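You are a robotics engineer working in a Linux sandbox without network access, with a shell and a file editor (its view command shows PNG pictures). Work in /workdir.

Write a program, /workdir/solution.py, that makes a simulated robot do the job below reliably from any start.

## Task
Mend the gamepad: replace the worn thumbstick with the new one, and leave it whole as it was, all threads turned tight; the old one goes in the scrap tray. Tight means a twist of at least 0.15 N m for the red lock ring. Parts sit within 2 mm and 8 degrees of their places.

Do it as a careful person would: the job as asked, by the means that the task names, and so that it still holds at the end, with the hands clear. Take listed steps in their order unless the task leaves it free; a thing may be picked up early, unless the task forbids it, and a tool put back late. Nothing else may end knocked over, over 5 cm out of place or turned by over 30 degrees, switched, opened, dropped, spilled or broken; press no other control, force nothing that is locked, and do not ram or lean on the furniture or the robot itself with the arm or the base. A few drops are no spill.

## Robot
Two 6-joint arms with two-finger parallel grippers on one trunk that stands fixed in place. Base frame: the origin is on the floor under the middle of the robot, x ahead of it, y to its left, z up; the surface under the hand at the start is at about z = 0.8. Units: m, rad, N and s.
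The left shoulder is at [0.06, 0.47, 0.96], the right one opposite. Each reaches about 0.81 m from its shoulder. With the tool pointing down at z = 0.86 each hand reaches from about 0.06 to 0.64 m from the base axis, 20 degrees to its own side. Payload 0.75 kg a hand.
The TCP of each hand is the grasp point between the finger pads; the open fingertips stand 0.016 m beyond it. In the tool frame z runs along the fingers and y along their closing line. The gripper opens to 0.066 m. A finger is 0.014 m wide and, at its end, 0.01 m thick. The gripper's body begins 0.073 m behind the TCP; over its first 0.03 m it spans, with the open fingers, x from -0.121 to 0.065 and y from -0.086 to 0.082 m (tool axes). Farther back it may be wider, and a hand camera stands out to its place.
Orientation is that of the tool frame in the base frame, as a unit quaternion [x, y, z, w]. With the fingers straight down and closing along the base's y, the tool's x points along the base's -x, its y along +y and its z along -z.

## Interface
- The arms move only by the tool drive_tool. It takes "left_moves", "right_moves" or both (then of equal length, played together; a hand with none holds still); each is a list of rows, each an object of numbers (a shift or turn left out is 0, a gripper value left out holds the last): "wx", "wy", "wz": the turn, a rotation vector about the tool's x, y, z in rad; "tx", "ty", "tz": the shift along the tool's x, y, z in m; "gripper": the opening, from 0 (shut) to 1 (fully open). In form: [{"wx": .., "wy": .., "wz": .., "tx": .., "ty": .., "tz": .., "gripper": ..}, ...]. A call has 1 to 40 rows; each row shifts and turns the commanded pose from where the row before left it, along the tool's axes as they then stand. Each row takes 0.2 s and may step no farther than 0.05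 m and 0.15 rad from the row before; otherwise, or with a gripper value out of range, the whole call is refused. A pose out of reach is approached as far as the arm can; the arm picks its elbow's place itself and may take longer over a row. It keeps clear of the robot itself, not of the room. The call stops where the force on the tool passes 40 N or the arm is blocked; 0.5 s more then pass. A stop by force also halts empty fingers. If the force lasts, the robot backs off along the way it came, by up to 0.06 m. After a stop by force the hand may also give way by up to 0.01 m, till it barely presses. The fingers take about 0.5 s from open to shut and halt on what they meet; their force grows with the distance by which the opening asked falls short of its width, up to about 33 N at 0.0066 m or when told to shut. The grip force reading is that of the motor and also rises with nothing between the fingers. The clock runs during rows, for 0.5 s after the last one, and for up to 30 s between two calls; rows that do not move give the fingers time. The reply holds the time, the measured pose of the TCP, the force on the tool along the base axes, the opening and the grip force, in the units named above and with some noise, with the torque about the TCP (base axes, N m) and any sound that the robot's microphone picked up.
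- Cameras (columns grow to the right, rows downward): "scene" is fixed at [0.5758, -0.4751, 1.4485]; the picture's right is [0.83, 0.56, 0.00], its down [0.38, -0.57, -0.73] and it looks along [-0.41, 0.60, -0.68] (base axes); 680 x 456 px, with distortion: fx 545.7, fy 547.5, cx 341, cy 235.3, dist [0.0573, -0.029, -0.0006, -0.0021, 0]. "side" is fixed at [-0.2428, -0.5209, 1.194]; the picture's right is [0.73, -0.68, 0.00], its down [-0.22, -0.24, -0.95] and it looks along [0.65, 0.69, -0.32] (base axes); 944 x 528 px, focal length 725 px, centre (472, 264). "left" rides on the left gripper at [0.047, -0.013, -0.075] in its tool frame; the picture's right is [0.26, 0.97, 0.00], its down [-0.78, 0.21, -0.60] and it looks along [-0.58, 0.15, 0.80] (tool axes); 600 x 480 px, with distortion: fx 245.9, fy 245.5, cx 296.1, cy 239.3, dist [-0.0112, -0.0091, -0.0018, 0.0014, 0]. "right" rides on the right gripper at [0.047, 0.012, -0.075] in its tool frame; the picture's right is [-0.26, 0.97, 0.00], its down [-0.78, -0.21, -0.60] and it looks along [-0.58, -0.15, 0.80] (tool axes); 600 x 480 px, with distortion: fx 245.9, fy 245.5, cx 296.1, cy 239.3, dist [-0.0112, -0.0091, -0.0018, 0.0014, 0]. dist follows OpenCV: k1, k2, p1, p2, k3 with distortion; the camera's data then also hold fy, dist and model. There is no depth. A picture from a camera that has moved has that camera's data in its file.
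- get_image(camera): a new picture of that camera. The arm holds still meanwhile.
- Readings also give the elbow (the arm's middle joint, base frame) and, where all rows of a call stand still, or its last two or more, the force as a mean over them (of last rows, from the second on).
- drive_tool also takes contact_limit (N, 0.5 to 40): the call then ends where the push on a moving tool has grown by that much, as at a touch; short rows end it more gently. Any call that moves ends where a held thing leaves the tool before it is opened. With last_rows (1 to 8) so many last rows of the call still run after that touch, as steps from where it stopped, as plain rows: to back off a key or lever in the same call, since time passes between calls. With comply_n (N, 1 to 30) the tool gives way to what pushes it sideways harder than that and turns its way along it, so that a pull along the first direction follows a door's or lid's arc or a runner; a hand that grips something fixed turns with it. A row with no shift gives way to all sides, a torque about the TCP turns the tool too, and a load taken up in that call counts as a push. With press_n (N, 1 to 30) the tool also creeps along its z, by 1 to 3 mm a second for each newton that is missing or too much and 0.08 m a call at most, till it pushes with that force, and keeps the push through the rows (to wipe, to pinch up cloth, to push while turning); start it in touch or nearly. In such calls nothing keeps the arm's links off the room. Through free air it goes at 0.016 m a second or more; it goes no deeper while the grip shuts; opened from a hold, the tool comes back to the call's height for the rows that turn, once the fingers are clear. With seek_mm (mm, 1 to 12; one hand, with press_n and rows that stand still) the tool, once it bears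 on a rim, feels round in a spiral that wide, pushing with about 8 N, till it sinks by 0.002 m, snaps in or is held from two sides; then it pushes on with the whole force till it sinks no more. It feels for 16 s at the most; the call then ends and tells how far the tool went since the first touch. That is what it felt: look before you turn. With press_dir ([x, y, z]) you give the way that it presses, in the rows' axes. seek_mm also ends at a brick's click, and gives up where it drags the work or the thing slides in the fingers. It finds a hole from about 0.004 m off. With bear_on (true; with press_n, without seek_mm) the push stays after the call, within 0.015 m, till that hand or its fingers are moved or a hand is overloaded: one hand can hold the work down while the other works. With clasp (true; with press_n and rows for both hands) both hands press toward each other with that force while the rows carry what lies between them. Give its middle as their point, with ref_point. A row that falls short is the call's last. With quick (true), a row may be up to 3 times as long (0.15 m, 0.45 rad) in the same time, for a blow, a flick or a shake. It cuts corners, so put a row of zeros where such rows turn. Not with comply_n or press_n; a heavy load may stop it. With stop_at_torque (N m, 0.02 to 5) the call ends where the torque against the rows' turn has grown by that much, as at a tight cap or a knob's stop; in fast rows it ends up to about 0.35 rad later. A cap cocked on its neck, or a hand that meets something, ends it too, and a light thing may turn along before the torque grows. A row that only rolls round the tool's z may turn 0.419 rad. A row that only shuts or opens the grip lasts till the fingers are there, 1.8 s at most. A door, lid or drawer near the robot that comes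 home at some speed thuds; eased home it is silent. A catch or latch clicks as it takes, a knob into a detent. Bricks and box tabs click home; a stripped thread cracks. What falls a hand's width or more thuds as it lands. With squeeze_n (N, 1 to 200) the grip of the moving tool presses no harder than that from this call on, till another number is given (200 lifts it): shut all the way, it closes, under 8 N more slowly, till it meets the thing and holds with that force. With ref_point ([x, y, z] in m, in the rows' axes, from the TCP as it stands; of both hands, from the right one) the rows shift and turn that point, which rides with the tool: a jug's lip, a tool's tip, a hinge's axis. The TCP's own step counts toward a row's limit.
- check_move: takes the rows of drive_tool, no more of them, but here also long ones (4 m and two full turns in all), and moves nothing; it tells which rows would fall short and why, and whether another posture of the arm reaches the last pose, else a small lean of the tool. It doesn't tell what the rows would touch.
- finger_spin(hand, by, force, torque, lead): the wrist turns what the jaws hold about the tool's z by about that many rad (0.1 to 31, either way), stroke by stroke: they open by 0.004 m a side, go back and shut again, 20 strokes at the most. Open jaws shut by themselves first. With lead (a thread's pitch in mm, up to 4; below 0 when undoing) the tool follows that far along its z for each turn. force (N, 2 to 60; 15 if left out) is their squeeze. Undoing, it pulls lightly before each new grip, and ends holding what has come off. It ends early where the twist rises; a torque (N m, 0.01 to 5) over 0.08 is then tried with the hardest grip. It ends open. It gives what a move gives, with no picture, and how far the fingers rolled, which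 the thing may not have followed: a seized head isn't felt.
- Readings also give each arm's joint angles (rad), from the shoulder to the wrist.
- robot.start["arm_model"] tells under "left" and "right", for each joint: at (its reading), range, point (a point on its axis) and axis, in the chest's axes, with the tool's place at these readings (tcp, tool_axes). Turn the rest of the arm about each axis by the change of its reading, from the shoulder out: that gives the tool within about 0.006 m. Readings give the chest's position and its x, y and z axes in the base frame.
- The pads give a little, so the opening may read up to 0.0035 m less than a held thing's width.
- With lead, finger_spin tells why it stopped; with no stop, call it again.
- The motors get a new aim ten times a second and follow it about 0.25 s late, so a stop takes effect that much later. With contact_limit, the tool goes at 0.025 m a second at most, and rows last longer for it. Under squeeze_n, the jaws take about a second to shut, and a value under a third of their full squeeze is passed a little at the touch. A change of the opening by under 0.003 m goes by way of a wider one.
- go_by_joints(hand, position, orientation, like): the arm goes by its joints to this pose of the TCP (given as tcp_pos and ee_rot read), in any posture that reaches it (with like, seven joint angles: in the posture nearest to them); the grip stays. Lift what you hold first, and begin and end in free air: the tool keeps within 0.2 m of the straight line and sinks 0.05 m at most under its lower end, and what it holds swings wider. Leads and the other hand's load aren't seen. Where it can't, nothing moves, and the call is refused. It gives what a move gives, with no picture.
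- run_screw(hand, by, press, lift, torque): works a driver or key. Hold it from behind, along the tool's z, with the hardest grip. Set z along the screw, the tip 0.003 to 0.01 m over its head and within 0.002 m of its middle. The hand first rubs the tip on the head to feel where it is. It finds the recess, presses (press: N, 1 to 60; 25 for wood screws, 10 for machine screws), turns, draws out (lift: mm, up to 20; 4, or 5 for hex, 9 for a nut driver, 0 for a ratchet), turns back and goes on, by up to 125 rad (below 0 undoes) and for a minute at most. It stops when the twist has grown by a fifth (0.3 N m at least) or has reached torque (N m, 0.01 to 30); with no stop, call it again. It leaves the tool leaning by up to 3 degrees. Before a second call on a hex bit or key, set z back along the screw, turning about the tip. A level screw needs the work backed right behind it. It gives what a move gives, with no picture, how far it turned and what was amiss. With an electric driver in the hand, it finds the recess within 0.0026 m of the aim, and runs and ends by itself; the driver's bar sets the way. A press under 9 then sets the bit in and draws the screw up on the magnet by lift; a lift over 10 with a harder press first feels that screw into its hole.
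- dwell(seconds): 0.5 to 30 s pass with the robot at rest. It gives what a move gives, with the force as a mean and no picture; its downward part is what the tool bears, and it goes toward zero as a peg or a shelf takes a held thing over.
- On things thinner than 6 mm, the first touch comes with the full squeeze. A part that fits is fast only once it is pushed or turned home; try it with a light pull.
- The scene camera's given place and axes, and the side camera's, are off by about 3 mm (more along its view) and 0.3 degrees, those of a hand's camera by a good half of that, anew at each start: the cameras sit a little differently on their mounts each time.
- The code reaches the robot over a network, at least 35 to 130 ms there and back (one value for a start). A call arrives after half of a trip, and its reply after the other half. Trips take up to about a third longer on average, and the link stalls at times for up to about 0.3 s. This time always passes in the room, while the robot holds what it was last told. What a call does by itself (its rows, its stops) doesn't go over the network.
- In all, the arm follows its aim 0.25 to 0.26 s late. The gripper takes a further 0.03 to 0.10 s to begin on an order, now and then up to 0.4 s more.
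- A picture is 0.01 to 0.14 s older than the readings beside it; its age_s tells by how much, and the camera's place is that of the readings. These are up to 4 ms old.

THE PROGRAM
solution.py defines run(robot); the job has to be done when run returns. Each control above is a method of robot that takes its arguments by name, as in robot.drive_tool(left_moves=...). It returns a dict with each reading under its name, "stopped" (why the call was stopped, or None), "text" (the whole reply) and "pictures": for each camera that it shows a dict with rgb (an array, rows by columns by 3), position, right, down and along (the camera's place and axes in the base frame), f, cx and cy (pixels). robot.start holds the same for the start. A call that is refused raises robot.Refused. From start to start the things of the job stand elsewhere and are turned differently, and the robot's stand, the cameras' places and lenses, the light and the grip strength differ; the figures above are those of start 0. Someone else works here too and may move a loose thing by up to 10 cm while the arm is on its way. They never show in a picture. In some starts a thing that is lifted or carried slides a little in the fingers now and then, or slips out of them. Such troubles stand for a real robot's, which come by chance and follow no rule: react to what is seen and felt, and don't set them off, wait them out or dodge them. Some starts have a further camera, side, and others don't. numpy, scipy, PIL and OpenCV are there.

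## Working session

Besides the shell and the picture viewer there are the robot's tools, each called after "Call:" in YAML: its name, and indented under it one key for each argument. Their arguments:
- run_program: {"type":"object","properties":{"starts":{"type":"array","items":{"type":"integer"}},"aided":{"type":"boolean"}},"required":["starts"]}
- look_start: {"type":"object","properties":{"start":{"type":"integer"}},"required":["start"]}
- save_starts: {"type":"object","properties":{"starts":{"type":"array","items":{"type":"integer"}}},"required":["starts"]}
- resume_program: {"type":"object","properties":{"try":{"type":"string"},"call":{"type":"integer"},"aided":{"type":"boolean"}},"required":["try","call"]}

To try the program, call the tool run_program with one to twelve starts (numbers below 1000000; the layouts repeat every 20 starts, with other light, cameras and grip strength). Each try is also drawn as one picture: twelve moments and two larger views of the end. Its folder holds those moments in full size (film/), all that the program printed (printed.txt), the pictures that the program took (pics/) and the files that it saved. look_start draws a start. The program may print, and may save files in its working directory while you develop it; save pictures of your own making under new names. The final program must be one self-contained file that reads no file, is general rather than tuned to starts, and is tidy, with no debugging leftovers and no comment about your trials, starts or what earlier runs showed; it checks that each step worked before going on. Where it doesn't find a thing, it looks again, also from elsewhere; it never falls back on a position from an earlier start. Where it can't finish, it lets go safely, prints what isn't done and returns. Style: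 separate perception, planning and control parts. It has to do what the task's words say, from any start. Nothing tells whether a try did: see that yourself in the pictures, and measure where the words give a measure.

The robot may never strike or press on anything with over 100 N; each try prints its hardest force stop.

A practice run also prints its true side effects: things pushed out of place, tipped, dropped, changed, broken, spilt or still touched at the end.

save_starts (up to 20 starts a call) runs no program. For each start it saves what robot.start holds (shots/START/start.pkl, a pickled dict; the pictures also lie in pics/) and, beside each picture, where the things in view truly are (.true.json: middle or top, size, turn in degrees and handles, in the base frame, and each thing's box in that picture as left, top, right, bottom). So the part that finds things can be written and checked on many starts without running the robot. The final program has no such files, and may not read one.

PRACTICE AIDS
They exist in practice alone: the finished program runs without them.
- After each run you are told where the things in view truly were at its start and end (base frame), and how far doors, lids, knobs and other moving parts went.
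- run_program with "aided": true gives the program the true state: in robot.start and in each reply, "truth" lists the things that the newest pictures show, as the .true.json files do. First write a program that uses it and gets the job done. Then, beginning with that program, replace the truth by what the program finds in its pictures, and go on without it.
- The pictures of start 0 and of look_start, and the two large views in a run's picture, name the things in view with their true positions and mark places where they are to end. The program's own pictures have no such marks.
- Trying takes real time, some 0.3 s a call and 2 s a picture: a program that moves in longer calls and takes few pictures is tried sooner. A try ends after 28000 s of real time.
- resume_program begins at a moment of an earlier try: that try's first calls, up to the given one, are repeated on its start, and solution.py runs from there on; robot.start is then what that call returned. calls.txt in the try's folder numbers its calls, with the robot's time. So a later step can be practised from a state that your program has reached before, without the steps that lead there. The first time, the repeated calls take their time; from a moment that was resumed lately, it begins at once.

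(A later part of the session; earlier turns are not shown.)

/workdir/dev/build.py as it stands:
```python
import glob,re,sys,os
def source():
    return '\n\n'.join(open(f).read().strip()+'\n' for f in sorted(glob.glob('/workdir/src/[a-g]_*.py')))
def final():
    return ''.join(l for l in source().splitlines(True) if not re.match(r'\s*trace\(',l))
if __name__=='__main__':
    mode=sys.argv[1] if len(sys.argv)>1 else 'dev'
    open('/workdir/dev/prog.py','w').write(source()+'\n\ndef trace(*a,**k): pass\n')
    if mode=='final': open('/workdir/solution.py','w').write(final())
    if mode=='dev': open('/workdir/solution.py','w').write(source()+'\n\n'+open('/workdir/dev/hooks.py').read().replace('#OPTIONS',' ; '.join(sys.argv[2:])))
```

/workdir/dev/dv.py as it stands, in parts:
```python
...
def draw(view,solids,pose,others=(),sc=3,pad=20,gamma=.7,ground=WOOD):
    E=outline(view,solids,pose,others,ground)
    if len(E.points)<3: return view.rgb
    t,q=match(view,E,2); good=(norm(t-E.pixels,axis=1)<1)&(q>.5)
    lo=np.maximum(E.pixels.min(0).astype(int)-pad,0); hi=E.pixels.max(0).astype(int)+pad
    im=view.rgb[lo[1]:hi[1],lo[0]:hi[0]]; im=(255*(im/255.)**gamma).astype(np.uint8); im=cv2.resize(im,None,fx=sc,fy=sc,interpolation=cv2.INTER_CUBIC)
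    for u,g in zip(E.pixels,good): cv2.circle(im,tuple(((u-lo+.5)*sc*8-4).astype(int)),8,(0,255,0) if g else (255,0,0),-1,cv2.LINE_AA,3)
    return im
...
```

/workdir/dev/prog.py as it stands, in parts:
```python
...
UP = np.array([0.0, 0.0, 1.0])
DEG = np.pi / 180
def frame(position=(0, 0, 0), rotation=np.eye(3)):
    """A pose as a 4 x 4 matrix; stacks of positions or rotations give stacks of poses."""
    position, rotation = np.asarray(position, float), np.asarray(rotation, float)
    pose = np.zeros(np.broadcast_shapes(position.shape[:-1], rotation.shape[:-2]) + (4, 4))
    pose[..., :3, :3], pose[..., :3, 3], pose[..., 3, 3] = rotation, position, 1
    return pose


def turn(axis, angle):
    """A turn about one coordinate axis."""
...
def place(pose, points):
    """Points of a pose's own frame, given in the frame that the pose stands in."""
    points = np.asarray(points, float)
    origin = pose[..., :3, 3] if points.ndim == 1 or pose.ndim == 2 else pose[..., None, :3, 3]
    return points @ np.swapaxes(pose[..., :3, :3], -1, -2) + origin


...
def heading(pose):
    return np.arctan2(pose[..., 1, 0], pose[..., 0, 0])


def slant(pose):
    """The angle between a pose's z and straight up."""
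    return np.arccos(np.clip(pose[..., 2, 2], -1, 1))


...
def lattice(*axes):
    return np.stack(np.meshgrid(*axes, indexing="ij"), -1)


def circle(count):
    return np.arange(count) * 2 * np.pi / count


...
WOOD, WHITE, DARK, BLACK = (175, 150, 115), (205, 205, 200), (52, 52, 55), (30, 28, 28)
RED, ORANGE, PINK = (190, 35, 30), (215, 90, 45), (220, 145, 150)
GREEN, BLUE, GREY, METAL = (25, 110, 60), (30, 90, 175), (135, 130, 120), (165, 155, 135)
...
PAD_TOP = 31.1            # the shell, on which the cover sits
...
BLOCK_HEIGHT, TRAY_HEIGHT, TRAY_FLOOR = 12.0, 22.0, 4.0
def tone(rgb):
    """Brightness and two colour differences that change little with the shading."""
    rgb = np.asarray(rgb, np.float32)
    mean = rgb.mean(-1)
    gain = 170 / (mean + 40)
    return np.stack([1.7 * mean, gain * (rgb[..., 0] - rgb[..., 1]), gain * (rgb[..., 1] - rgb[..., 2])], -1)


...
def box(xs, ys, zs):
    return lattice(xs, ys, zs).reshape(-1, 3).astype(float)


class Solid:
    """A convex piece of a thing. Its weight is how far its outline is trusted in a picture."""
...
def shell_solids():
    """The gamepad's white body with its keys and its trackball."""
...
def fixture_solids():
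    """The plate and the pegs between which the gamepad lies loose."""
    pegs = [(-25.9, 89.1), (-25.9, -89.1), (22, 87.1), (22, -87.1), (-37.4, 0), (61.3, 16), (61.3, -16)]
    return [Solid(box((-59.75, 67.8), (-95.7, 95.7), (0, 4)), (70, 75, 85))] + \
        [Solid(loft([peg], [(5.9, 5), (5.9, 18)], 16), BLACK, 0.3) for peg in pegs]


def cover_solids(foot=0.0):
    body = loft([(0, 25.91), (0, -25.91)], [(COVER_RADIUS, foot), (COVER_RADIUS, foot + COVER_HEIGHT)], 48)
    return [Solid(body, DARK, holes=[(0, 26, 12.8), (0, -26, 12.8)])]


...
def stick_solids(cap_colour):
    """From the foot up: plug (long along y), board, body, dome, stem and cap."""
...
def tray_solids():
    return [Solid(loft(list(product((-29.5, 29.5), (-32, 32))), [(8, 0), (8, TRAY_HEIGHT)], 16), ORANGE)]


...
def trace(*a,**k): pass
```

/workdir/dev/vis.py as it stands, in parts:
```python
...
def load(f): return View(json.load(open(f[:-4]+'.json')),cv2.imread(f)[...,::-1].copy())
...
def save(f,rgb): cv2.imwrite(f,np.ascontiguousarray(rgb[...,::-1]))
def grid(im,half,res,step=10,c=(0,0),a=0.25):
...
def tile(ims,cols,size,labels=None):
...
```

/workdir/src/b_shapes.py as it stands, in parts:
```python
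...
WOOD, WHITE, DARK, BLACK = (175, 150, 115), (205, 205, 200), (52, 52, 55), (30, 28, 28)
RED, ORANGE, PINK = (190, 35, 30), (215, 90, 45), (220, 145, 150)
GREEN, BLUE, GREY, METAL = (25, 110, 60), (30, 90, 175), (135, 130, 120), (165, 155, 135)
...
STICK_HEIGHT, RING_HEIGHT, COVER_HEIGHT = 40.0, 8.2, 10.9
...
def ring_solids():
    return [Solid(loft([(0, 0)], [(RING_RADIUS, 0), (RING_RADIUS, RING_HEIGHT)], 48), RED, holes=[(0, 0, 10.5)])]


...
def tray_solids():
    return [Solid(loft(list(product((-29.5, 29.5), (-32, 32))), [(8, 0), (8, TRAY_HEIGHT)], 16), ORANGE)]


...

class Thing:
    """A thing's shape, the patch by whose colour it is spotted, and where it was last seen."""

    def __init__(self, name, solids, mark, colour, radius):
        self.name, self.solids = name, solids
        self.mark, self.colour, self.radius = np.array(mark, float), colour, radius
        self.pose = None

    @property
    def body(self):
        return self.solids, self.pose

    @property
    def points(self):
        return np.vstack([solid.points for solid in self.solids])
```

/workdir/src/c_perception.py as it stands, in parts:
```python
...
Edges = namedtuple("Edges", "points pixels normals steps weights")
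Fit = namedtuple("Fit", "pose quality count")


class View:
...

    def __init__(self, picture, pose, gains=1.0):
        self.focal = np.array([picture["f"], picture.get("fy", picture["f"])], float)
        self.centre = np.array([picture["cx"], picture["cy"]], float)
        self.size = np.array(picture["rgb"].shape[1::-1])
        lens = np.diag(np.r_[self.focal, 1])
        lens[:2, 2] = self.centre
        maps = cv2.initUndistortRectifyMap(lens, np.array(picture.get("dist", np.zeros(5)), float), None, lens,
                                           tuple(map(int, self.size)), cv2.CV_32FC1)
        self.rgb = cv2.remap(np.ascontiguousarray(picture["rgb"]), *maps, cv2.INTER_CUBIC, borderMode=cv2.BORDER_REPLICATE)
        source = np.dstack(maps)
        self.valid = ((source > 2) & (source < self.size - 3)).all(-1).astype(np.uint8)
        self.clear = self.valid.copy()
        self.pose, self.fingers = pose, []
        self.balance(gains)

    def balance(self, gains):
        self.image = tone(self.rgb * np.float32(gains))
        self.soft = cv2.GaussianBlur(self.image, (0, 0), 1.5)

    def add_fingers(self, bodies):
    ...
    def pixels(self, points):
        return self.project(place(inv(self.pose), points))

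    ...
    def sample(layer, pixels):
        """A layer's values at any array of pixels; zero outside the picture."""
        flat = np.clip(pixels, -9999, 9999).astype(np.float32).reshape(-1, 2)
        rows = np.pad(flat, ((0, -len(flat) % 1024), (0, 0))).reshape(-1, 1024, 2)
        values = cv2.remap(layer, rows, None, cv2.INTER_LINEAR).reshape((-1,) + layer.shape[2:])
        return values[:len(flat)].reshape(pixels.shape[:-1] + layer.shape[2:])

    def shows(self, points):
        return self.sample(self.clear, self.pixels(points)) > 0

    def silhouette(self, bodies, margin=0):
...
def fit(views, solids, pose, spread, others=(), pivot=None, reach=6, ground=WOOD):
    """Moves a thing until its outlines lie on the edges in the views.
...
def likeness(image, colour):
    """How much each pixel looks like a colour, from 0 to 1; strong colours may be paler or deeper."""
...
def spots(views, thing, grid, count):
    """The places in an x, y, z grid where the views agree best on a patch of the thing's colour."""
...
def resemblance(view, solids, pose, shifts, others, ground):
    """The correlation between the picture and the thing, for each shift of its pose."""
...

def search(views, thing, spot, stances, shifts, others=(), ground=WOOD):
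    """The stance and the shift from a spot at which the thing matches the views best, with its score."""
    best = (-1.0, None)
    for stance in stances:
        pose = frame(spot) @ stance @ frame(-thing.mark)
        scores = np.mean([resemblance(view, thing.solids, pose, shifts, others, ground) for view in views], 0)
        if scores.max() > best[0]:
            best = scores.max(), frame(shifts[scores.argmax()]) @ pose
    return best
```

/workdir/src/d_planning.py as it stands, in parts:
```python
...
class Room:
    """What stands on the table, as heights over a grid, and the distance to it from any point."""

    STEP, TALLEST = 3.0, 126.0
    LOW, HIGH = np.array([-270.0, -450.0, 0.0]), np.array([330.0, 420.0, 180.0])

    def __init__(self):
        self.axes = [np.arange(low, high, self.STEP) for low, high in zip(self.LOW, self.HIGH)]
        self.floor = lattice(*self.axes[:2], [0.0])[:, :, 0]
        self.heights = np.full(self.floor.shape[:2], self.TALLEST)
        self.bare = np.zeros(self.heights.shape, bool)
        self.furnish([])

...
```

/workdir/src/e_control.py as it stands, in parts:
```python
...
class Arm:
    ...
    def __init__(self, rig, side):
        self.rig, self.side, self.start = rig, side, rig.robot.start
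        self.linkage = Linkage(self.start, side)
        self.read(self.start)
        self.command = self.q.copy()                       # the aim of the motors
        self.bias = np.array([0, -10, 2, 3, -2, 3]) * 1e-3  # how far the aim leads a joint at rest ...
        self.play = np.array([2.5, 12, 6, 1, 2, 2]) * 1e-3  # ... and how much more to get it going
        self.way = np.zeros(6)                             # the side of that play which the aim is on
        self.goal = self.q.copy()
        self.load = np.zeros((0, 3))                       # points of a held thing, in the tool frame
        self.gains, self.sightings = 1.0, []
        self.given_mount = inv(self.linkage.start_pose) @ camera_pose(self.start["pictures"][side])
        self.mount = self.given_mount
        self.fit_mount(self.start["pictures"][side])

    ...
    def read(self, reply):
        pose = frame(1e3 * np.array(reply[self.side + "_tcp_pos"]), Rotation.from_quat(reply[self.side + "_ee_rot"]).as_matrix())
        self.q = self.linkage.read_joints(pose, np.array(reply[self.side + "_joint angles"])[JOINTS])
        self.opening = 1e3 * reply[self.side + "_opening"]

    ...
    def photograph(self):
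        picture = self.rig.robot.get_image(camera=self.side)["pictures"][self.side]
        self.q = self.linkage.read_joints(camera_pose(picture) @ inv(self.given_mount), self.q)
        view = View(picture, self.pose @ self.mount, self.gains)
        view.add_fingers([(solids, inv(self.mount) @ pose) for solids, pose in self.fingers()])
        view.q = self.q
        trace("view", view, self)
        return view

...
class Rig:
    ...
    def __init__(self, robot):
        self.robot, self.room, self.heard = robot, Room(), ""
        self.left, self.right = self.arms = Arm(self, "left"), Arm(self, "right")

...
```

```bash
cd /workdir; python - <<'E'
s=open('src/c_perception.py').read()
s=s.replace("def __init__(self, picture, pose, gains=1.0):","def __init__(self, picture, pose):")
s=s.replace('''        self.balance(gains)

    def balance(self, gains):
        self.image = tone(self.rgb * np.float32(gains))
        self.soft = cv2.GaussianBlur(self.image, (0, 0), 1.5)
''','''        self.develop(1.0)

    def develop(self, gains):
        self.image = tone(self.rgb * np.float32(gains))
        self.soft = cv2.GaussianBlur(self.image, (0, 0), 1.5)

    def balance(self):
        """Evens out exposure and colour cast, so that the table about the gamepad gets the colour WOOD."""
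        points = lattice(np.arange(-110, 200, 4), np.arange(-280, 300, 4), [0]).reshape(-1, 3)
        colours = self.sample(self.rgb, self.pixels(points[self.shows(points)]))
        tones = tone(colours)
        woody = colours[(tones[:, 0] > 90) & (tones[:, 2] > 10) & (abs(tones[:, 1] - 0.4 * tones[:, 2]) < 0.8 * tones[:, 2])]
        if len(woody) > 150:
            self.develop(np.array(WOOD) / np.median(woody, 0))
''')
s+='''

def carve(views, grid, known):
    """Heights over a floor grid, and which of its cells are bare table.

    A point is empty if a view looks through it onto the table, onto one of the known bodies
    or, for points above them, onto the pink block or the orange tray.
    """
    levels = np.arange(0, TALLEST, 6.0)
    points = grid[:, :, None] + levels[:, None] * UP
    empty, bare = np.zeros(points.shape[:3], bool), np.zeros(grid.shape[:2], bool)
    for view in views:
        chroma = view.soft[..., 1:] - tone(WOOD)[1:]
        wood = np.uint8((norm(chroma, axis=-1) < 13) & (view.soft[..., 0] > 110))
        wood = cv2.morphologyEx(wood, cv2.MORPH_OPEN, np.ones((5, 5), np.uint8))
        floor = np.select([wood | view.silhouette(known, 3) > 0, likeness(view.soft, PINK) > 0.5, likeness(view.soft, ORANGE) > 0.5],
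                          [0, BLOCK_HEIGHT, TRAY_HEIGHT], 255).astype(np.uint8)
        floor = cv2.morphologyEx(floor, cv2.MORPH_OPEN, np.ones((5, 5), np.uint8))
        empty |= 255 - view.sample((255 - floor) * view.clear, view.pixels(points)) <= levels
        bare |= view.sample(wood * view.clear, view.pixels(grid)) > 0
    heights = (~empty * (levels + 3)).max(-1)
    table = cv2.fillConvexPoly(np.zeros(bare.shape, np.uint8), cv2.convexHull(cv2.findNonZero(np.uint8(bare))), 1)
    return heights * table, bare
'''
s=s.replace('Fit = namedtuple("Fit", "pose quality count")','Fit = namedtuple("Fit", "pose quality count")\nTALLEST = 126.0           # what is assumed to stand where nothing has been seen')
open('src/c_perception.py','w').write(s)
s=open('src/d_planning.py').read()
s=s.replace("STEP, TALLEST = 3.0, 126.0","STEP = 3.0").replace("self.TALLEST","TALLEST")
open('src/d_planning.py','w').write(s)
s=open('src/e_control.py').read()
s=s.replace("self.pose @ self.mount, self.gains)","self.pose @ self.mount)").replace("self.gains, self.sightings = 1.0, []","self.sightings = []")
open('src/e_control.py','w').write(s)
E
python dev/build.py lib; cd dev; cat > u4.py <<'E'
from dv import *
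D=pickle.load(open('survey.pkl','rb')); R=Room(); ims=[]
known=[(shell_solids()+cover_solids(PAD_TOP)+fixture_solids(),np.eye(4)),(stick_solids(GREY),frame((0,26,16)))]
for i,(V,T) in D.items():
    t=time.time()
    for v in V: v.balance()
    H,B=carve(V,R.floor,known); print(i,time.time()-t)
    im=cv2.applyColorMap(np.uint8(np.clip(H*2,0,255)),cv2.COLORMAP_TURBO)[...,::-1].copy(); im[(H==0)&B]=(230,230,230)
    ims.append(cv2.resize(im[::-1,::-1],None,fx=2,fy=2,interpolation=cv2.INTER_NEAREST))
save('../pics/m.png',tile(ims,3,(580,400),list(D)))
E
python u4.py
```

```text
15 2.9341938495635986
16 2.876798152923584
2 2.5035483837127686
9 2.251711845397949
1 2.386669158935547
17 2.426804542541504
19 2.5934700965881348
8 2.7042856216430664
```

View /workdir/pics/m.png

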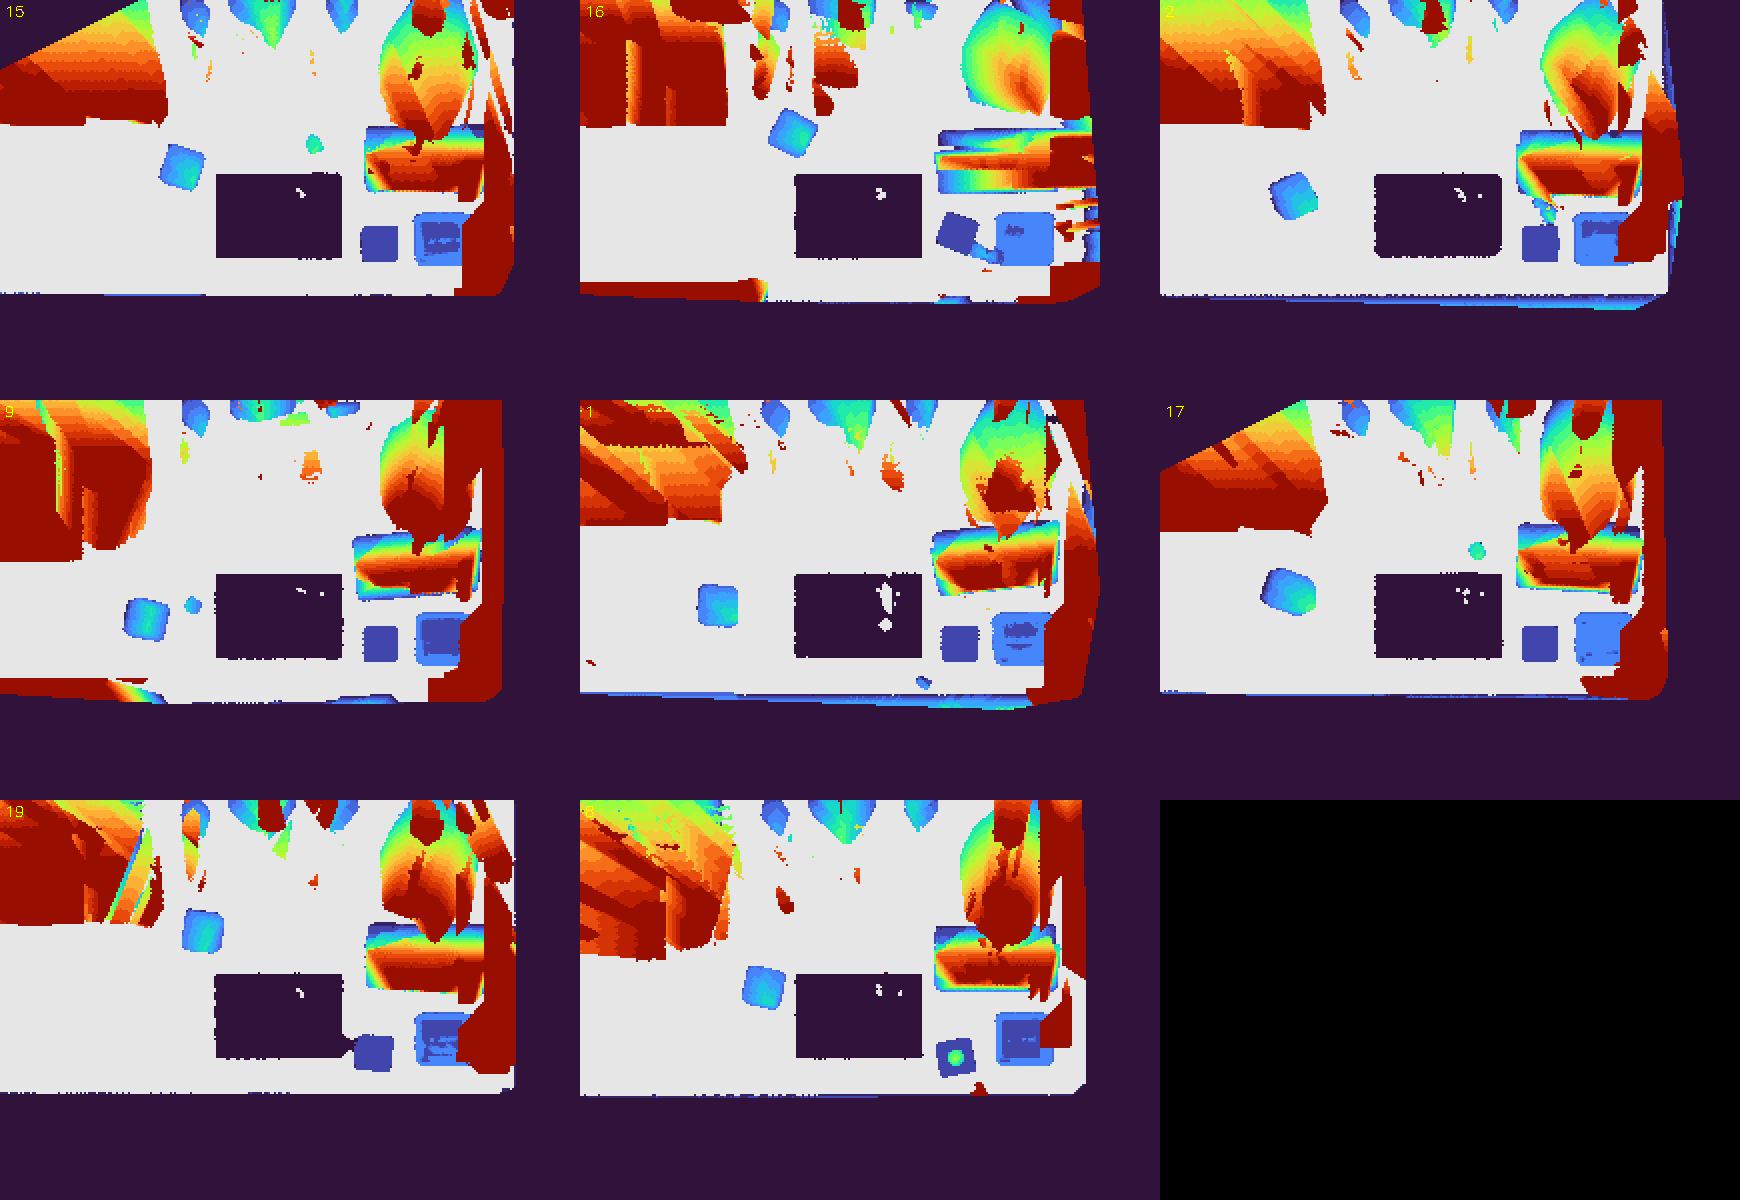

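```bash
cd /workdir/dev; cat > u5.py <<'E'
from dv import *
D=pickle.load(open('survey.pkl','rb')); ims=[]
for i in (16,):
    V,T=D[i]
    for v in V:
        v.balance(); ch=v.soft[...,1:]-tone(WOOD)[1:]; w=(norm(ch,axis=-1)<13)&(v.soft[...,0]>110)
        im=v.rgb.copy(); im[w]=im[w]*np.array([.4,1,.4]); ims.append(im)
save('../pics/m.png',tile(ims,4,(450,360)))
E
python u5.py
```

```text
(no output)
```

View /workdir/pics/m.png

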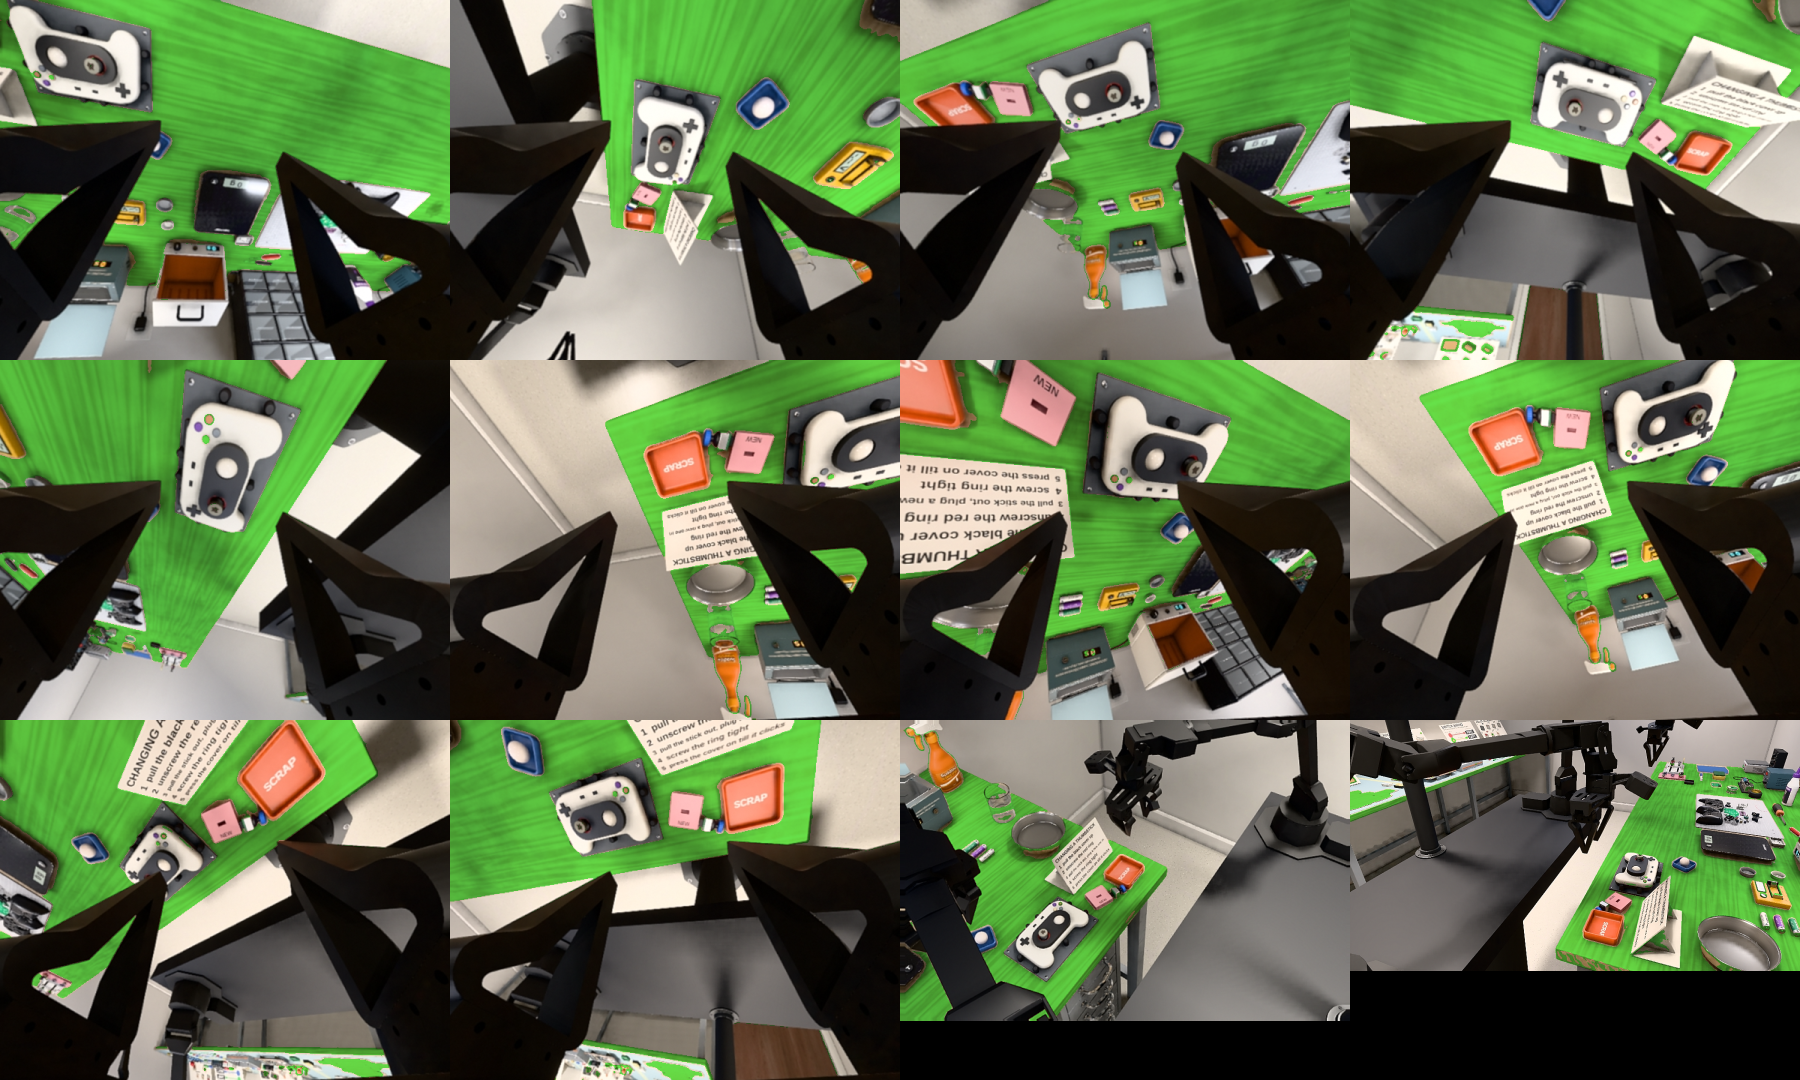

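```bash
cd /workdir; python - <<'E'
s=open('src/c_perception.py').read()
a=s.index("    heights = (~empty * (levels + 3)).max(-1)")
s=s[:a]+'''    table = cv2.fillConvexPoly(np.zeros(bare.shape, np.uint8), cv2.convexHull(cv2.findNonZero(np.uint8(bare))), 1)
    standing, heights = ndimage.binary_erosion(table, iterations=5), np.zeros(bare.shape)
    for number, level in enumerate(levels):
        standing &= ~empty[..., number]
        heights[standing] = level + 3
        standing = ndimage.maximum_filter(standing, 3)
    return heights, bare & ndimage.binary_erosion(table, iterations=8)
'''
open('src/c_perception.py','w').write(s)
E
python dev/build.py lib; cd dev; sed -i 's/carve(V,/carve(V[:-1],/' u4.py; python u4.py >/dev/null
```

```text
(no output)
```

View /workdir/pics/m.png

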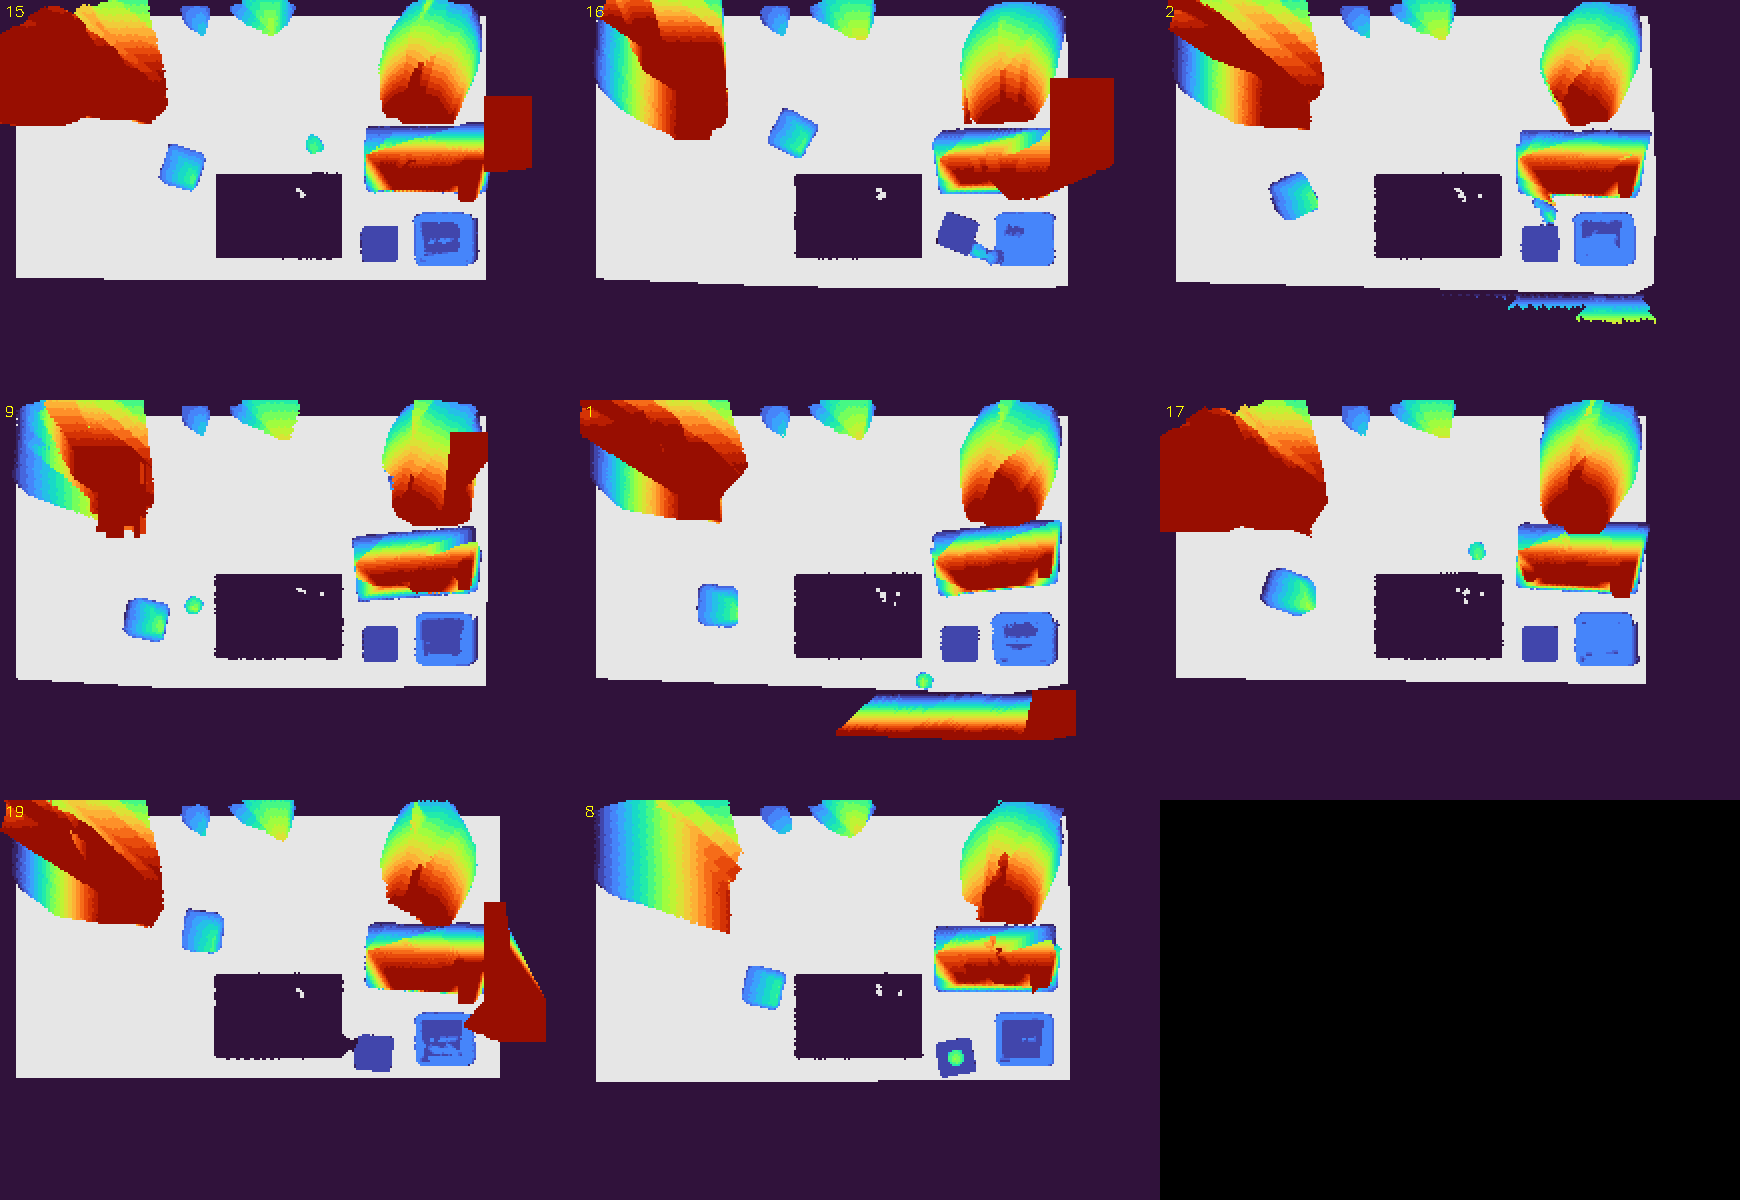

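```bash
cd /workdir/dev; cat > u6.py <<'E'
from dv import *
D=pickle.load(open('survey.pkl','rb')); ims=[]
def card(xt=9,zt=101):
    return [Solid(np.vstack([box((-49,-47),(-90,90),(0,)),box((xt-1,xt+1),(-90,90),(zt,))]),WHITE),Solid(box((-49,49),(-90,90),(0,1.5)),WHITE)]
def tp(t,z=0): return frame([*t['p'][:2],z])@turn(Z,(t['yaw']+90)*DEG)
for i in (2,17):
    V,T=D[i]
    for k in (1,3,4,9,10,11):
        v=V[k]; v.balance(); ims.append(draw(v,card(),tp(T['repair card']),sc=2))
save('../pics/m.png',tile(ims,6,(320,320)))
ims2=[draw(v,tray_solids(),tp(D[2][1]['scrap tray']),sc=4) for v in [D[2][0][k] for k in (5,7,8,9,10,11)]]
save('../pics/m.png',tile(ims+ims2,6,(320,320)))
E
python u6.py
```

```text
(no output)
```

View /workdir/pics/m.png

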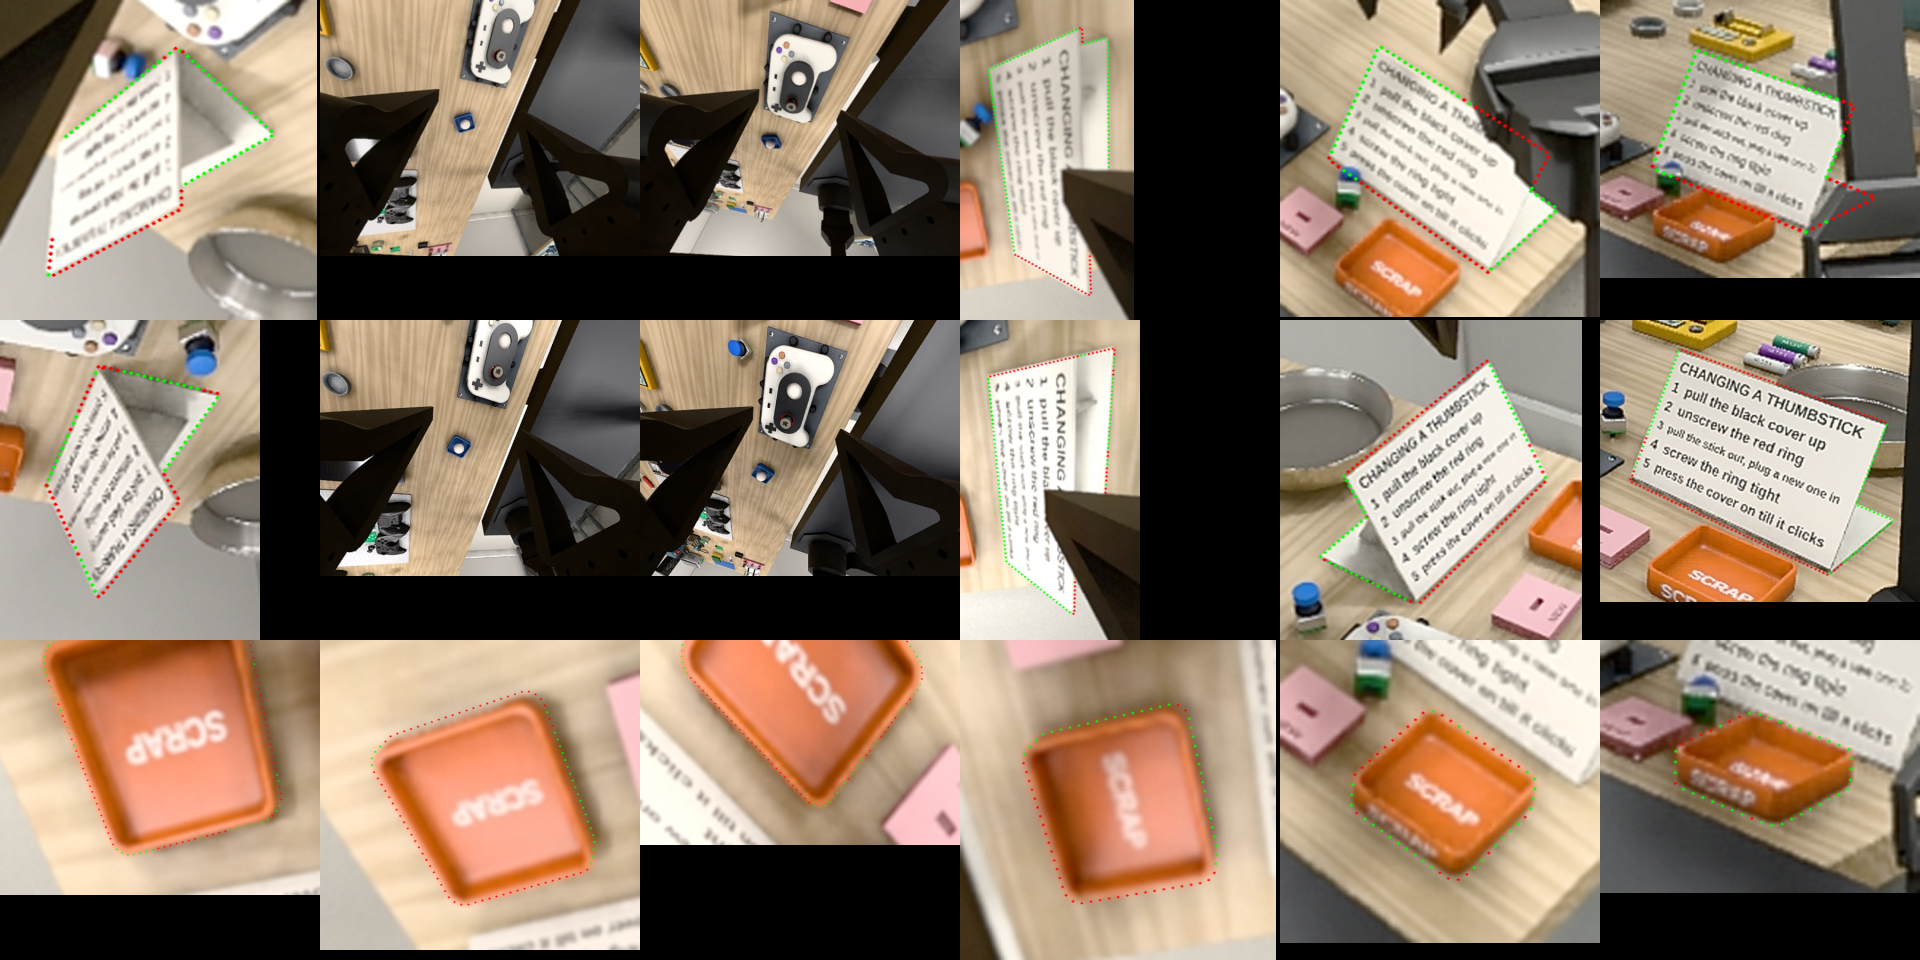

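```bash
cd /workdir; python - <<'E'
s=open('src/b_shapes.py').read()
s=s.replace("product((-29.5, 29.5), (-32, 32))), [(8, 0), (8, TRAY_HEIGHT)], 16), ORANGE)]","product((-28, 28), (-30.5, 30.5))), [(9, 0), (9, TRAY_HEIGHT)], 16), ORANGE)]\n\n\n"+'''def card_solids():
    """The repair card: a board that leans back over its foot, in strips so that its slope shows from above."""
    edge = [box((x - 1, x + 1), (-90, 90), (z,)) for x, z in zip(np.linspace(-48, 9, 11), np.linspace(0, 101, 11))]
    return [Solid(np.vstack(edge[::10]), WHITE), Solid(box((-49, 49), (-90, 90), (0, 1.5)), WHITE)]''')
s=s.replace('''    """The repair card: a board that leans back over its foot, in strips so that its slope shows from above."""
    edge = [box((x - 1, x + 1), (-90, 90), (z,)) for x, z in zip(np.linspace(-48, 9, 11), np.linspace(0, 101, 11))]
    return [Solid(np.vstack(edge[::10]), WHITE), Solid(box((-49, 49), (-90, 90), (0, 1.5)), WHITE)]''','''    """The repair card: a board that leans back over its foot, and the props behind it."""
    board = np.vstack([box((-49, -47), (-90, 90), (0,)), box((8, 10), (-90, 90), (101,))])
    props = np.vstack([box((-45, 49), (-65, 65), (0,)), box((0,), (-65, 65), (80,))])
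    return [Solid(board, WHITE), Solid(box((-49, 49), (-90, 90), (0, 1.5)), WHITE), Solid(props, WHITE, 0)]''')
a=s.index('class Thing:')
s=s[:a]+'''class Thing:
    """A thing's shape, how to look for it, and where it was last seen.

    It is spotted by a patch of its colour and radius about the point mark, which may lie at any of
    the levels. Stances are the ways in which it may be turned, span how far off the spot may be.
    """

    def __init__(self, name, solids, mark, colour, radius, levels, stances, span):
        self.name, self.solids, self.mark, self.colour = name, solids, np.array(mark, float), colour
        self.radius, self.levels, self.stances, self.span = radius, levels, stances, span
        self.points = np.vstack([solid.points for solid in solids])
        self.pose = None

    @property
    def body(self):
        return self.solids, self.pose


def make_stick(name, cap_colour, mark, colour):
    upright = turn(Z, circle(24)[:6])
    tipped = [turn(Z, way) @ turn(Y, tilt * DEG) for tilt in (25, 50, 70, 90) for way in circle(18)]
    return Thing(name, stick_solids(cap_colour), mark, colour, 10, np.arange(9.0, 64, 6), [*upright, *tipped], (8, 8, 8))


def make_things():
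    """The gamepad as it is when whole, and the loose things."""
    whole = shell_solids() + cover_solids(PAD_TOP) + fixture_solids()[:1]
    return (Thing("gamepad", whole, (0, 0, 0), WHITE, 60, [0], turn(Z, circle(18)), (200, 330, 0)),
            Thing("cover", cover_solids(), (0, 0, COVER_HEIGHT), DARK, 26, [11, 15, 42], turn(Z, circle(24)[:12]), (32, 32, 0)),
            Thing("lock ring", ring_solids(), (0, 0, RING_HEIGHT), RED, 22, [8, 12, 20, 40], [np.eye(4)], (12, 12, 4)),
            make_stick("worn thumbstick", GREY, (0, 0, 9), GREEN), make_stick("new thumbstick", BLUE, (0, 0, 37), BLUE),
            Thing("scrap tray", tray_solids(), (0, 0, 12), ORANGE, 38, [12], turn(Z, circle(24)[:12]), (16, 16, 0)),
            Thing("repair card", card_solids(), (-15, 0, 50), WHITE, 50, [50], turn(Z, circle(24)), (56, 56, 0)))
'''
open('src/b_shapes.py','w').write(s)
s=open('src/c_perception.py').read()
a=s.index('def search('); b=s.index('def carve(')
s=s[:a]+'''def search(views, thing, spot, stances, span, others=(), ground=WOOD):
    """The score and the pose of the thing's best match within span of a spot, first coarsely, then finely."""
    step = min(9.0, span[0] / 2, thing.radius / 2.5)
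    for _ in range(2):
        shifts = lattice(*[step * np.arange(-(reach // step), reach // step + 1) for reach in span]).reshape(-1, 3)
        found = []
        for stance in stances:
            pose = frame(spot) @ stance @ frame(-thing.mark)
            scores = np.mean([resemblance(view, thing.solids, pose, shifts, others, ground) for view in views], 0)
            scores -= place(pose, thing.points)[:, 2].min() + shifts[:, 2] < -5
            found.append((scores.max(), spot + shifts[scores.argmax()], stance))
        score, spot, stance = max(found, key=lambda item: item[0])
        stances = turn(Z, np.arange(-12, 13, 4) * DEG) @ stance if len(thing.stances) > 1 else [stance]
        span, step = np.minimum(span, 1.51 * step), step / 2
    return score, frame(spot) @ stance @ frame(-thing.mark)


def best_views(views, point, count):
    """Up to count views that show a point, the sharpest last."""
    around = point + 12 * np.array([[1, 0, 0], [-1, 0, 0], [0, 1, 0], [0, -1, 0]])
    return sorted((view for view in views if view.shows(around).all()),
                  key=lambda view: view.focal[0] / norm(view.pose[:3, 3] - point))[-count:]


def find(views, thing, centre, reach, others=(), ground=WOOD):
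    """Looks for a thing within reach of a point of the table; returns its fit, or None."""
    step = thing.radius / 4
    grid = lattice(*[np.arange(c - reach - 3 * thing.radius, c + reach + 3 * thing.radius, step) for c in centre[:2]], thing.levels)
    matches = [(0.0, None)]
    for spot in spots(views, thing, grid, 4):
        showing = best_views(views, spot, 4)
        if showing and abs(spot[:2] - centre[:2]).max() < reach + thing.radius and matches[-1][0] < 0.75:
            matches.append(search(showing, thing, spot, thing.stances, thing.span, others, ground))
    score, pose = max(matches, key=lambda item: item[0])
    trace("note", "find", thing.name, np.round([m[0] for m in matches], 2).tolist(), pose)
    if score < 0.5:
        return None
    middle = place(pose, thing.points.mean(0))
    tilt = 0.15 if len(thing.levels) > 1 else 0.005
    return fit(best_views(views, middle, 4) or views, thing.solids, pose, (4, 4, 3, tilt, tilt, 0.3), others, frame(middle), 4, ground)


'''+s[b:]
open('src/c_perception.py','w').write(s)
E
python dev/build.py lib; cd dev; cat > u7.py <<'E'
from dv import *
prog.trace=lambda *a: print('     ',a[2:4],end=' ')
D=pickle.load(open('survey.pkl','rb')); ims=[]
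pad,cover,ring,old,new,tray,card=make_things()
for i,(V,T) in D.items():
    for v in V: v.balance()
    V=V[:-1]; oth=[(pad.solids,np.eye(4))]
    for th,nm in ((card,'repair card'),(tray,'scrap tray'),(new,'new thumbstick')):
        t=time.time(); f=find(V,th,np.array([20,-20,0]),300,oth); tr=T[nm]
        if f is None: print(i,nm,'NONE'); continue
        c=place(f.pose,(th.points.min(0)+th.points.max(0))/2); th.pose=f.pose
        print(i,(c-tr['p']).round(1),'yaw',round(heading(f.pose)/DEG),tr['yaw']+90,'tilt',round(slant(f.pose)/DEG),tr['tilt'],'q',round(f.quality,2),f.count,round(time.time()-t,1))
        if th is card: oth.append(th.body)
        if th is new: ims+= ([draw(v,th.solids,th.pose,oth,sc=5,pad=10) for v in best_views(V,c,4)]+[np.zeros((9,9,3),np.uint8)]*4)[:4]
save('../pics/m.png',tile(ims,8,(230,230)))
E
python u7.py
```

```text
      ('repair card', [0.0, 0.63, 0.38, 0.53]) 15 [ 6.4 -7.7 -8.4] yaw 0 -1.0 tilt 0 0 q 0.76 508 3.1
      ('scrap tray', [0.0, 0.58]) 15 [-1.8 -0.4 -7.2] yaw 0 0.0 tilt 0 0 q 0.86 303 0.5
      ('new thumbstick', [0.0, 0.73, 0.33, 0.41, 0.35]) 15 [-0.1  0.3 -1.1] yaw 57 146.0 tilt 1 0 q 0.88 160 15.3
      ('repair card', [0.0, 0.48, 0.47]) 16 repair card NONE
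      ('scrap tray', [0.0, 0.52]) 16 [ 1.3 -0.8 -6.6] yaw 1 1.0 tilt 0 0 q 0.82 389 0.7
      ('new thumbstick', [0.0, 0.38, 0.39, 0.58, 0.44]) 16 [0.  1.9 1. ] yaw -145 67.0 tilt 89 90 q 0.74 213 15.0
      ('repair card', [0.0, 0.59, 0.38, 0.53]) 2 [ 5.3 -8.4 -7.9] yaw -2 -2.0 tilt 0 0 q 0.76 569 3.7
      ('scrap tray', [0.0, 0.52]) 2 [ 1.4 -0.7 -4.6] yaw 0 0.0 tilt 0 0 q 0.83 325 0.7
      ('new thumbstick', [0.0, 0.6, 0.38, 0.47, 0.47]) 2 [ 0.8 -0.1 -0.6] yaw -8 214.0 tilt 88 90 q 0.73 229 17.3
      ('repair card', [0.0, 0.63, 0.66]) 9 [ 2.4  1.  -3.2] yaw 5 4.0 tilt 1 0 q 0.87 605 3.0
      ('scrap tray', [0.0, 0.56]) 9 [-1.4 -0.7 -8.2] yaw 0 0.0 tilt 0 0 q 0.87 334 0.7
      ('new thumbstick', [0.0, 0.74, 0.36, 0.36, 0.39]) 9 [-0.2 -0.3 -1.1] yaw 54 144.0 tilt 1 0 q 0.86 140 16.5
      ('repair card', [0.0, 0.63, 0.43, 0.49]) 1 [0.4 0.5 1.4] yaw 6 6.0 tilt 2 0 q 0.76 582 4.6
      ('scrap tray', [0.0, 0.54]) 1 [-1.2  2.2 -3.8] yaw 0 0.0 tilt 0 0 q 0.79 321 0.6
      ('new thumbstick', [0.0, 0.67, 0.43, 0.38, 0.44]) 1 [-0.  -0.1 -1.4] yaw 55 -35.0 tilt 0 0 q 0.79 221 19.8
      ('repair card', [0.0, 0.49, 0.43, 0.28]) 17 repair card NONE
      ('scrap tray', [0.0, 0.56]) 17 [ 1.6 -0.9 -6.8] yaw 0 0.0 tilt 0 0 q 0.82 334 0.8
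      ('new thumbstick', [0.0, 0.73, 0.42, 0.41, 0.45]) 17 [ 0.2  0.1 -1.7] yaw 48 137.0 tilt 1 0 q 0.92 153 15.5
      ('repair card', [0.0, 0.45, 0.27, 0.46]) 19 repair card NONE
      ('scrap tray', [0.0, 0.57]) 19 [ 1.4 -0.6 -5.3] yaw 0 0.0 tilt 0 0 q 0.86 347 0.5
      ('new thumbstick', [0.0, 0.72, 0.43, 0.37, 0.45]) 19 [ 0.2 -0.3  1.3] yaw 101 -77.0 tilt 54 56 q 0.69 286 16.2
      ('repair card', [0.0, 0.48, 0.39]) 8 repair card NONE
      ('scrap tray', [0.0, 0.59]) 8 [ 1.8  0.2 -6.4] yaw 0 0.0 tilt 0 0 q 0.86 344 0.6
      ('new thumbstick', [0.0, 0.75, 0.38, 0.44, 0.38]) 8 [ 0.1 -0.2 -1.7] yaw 10 10.0 tilt 1 0 q 0.92 142 13.9
```

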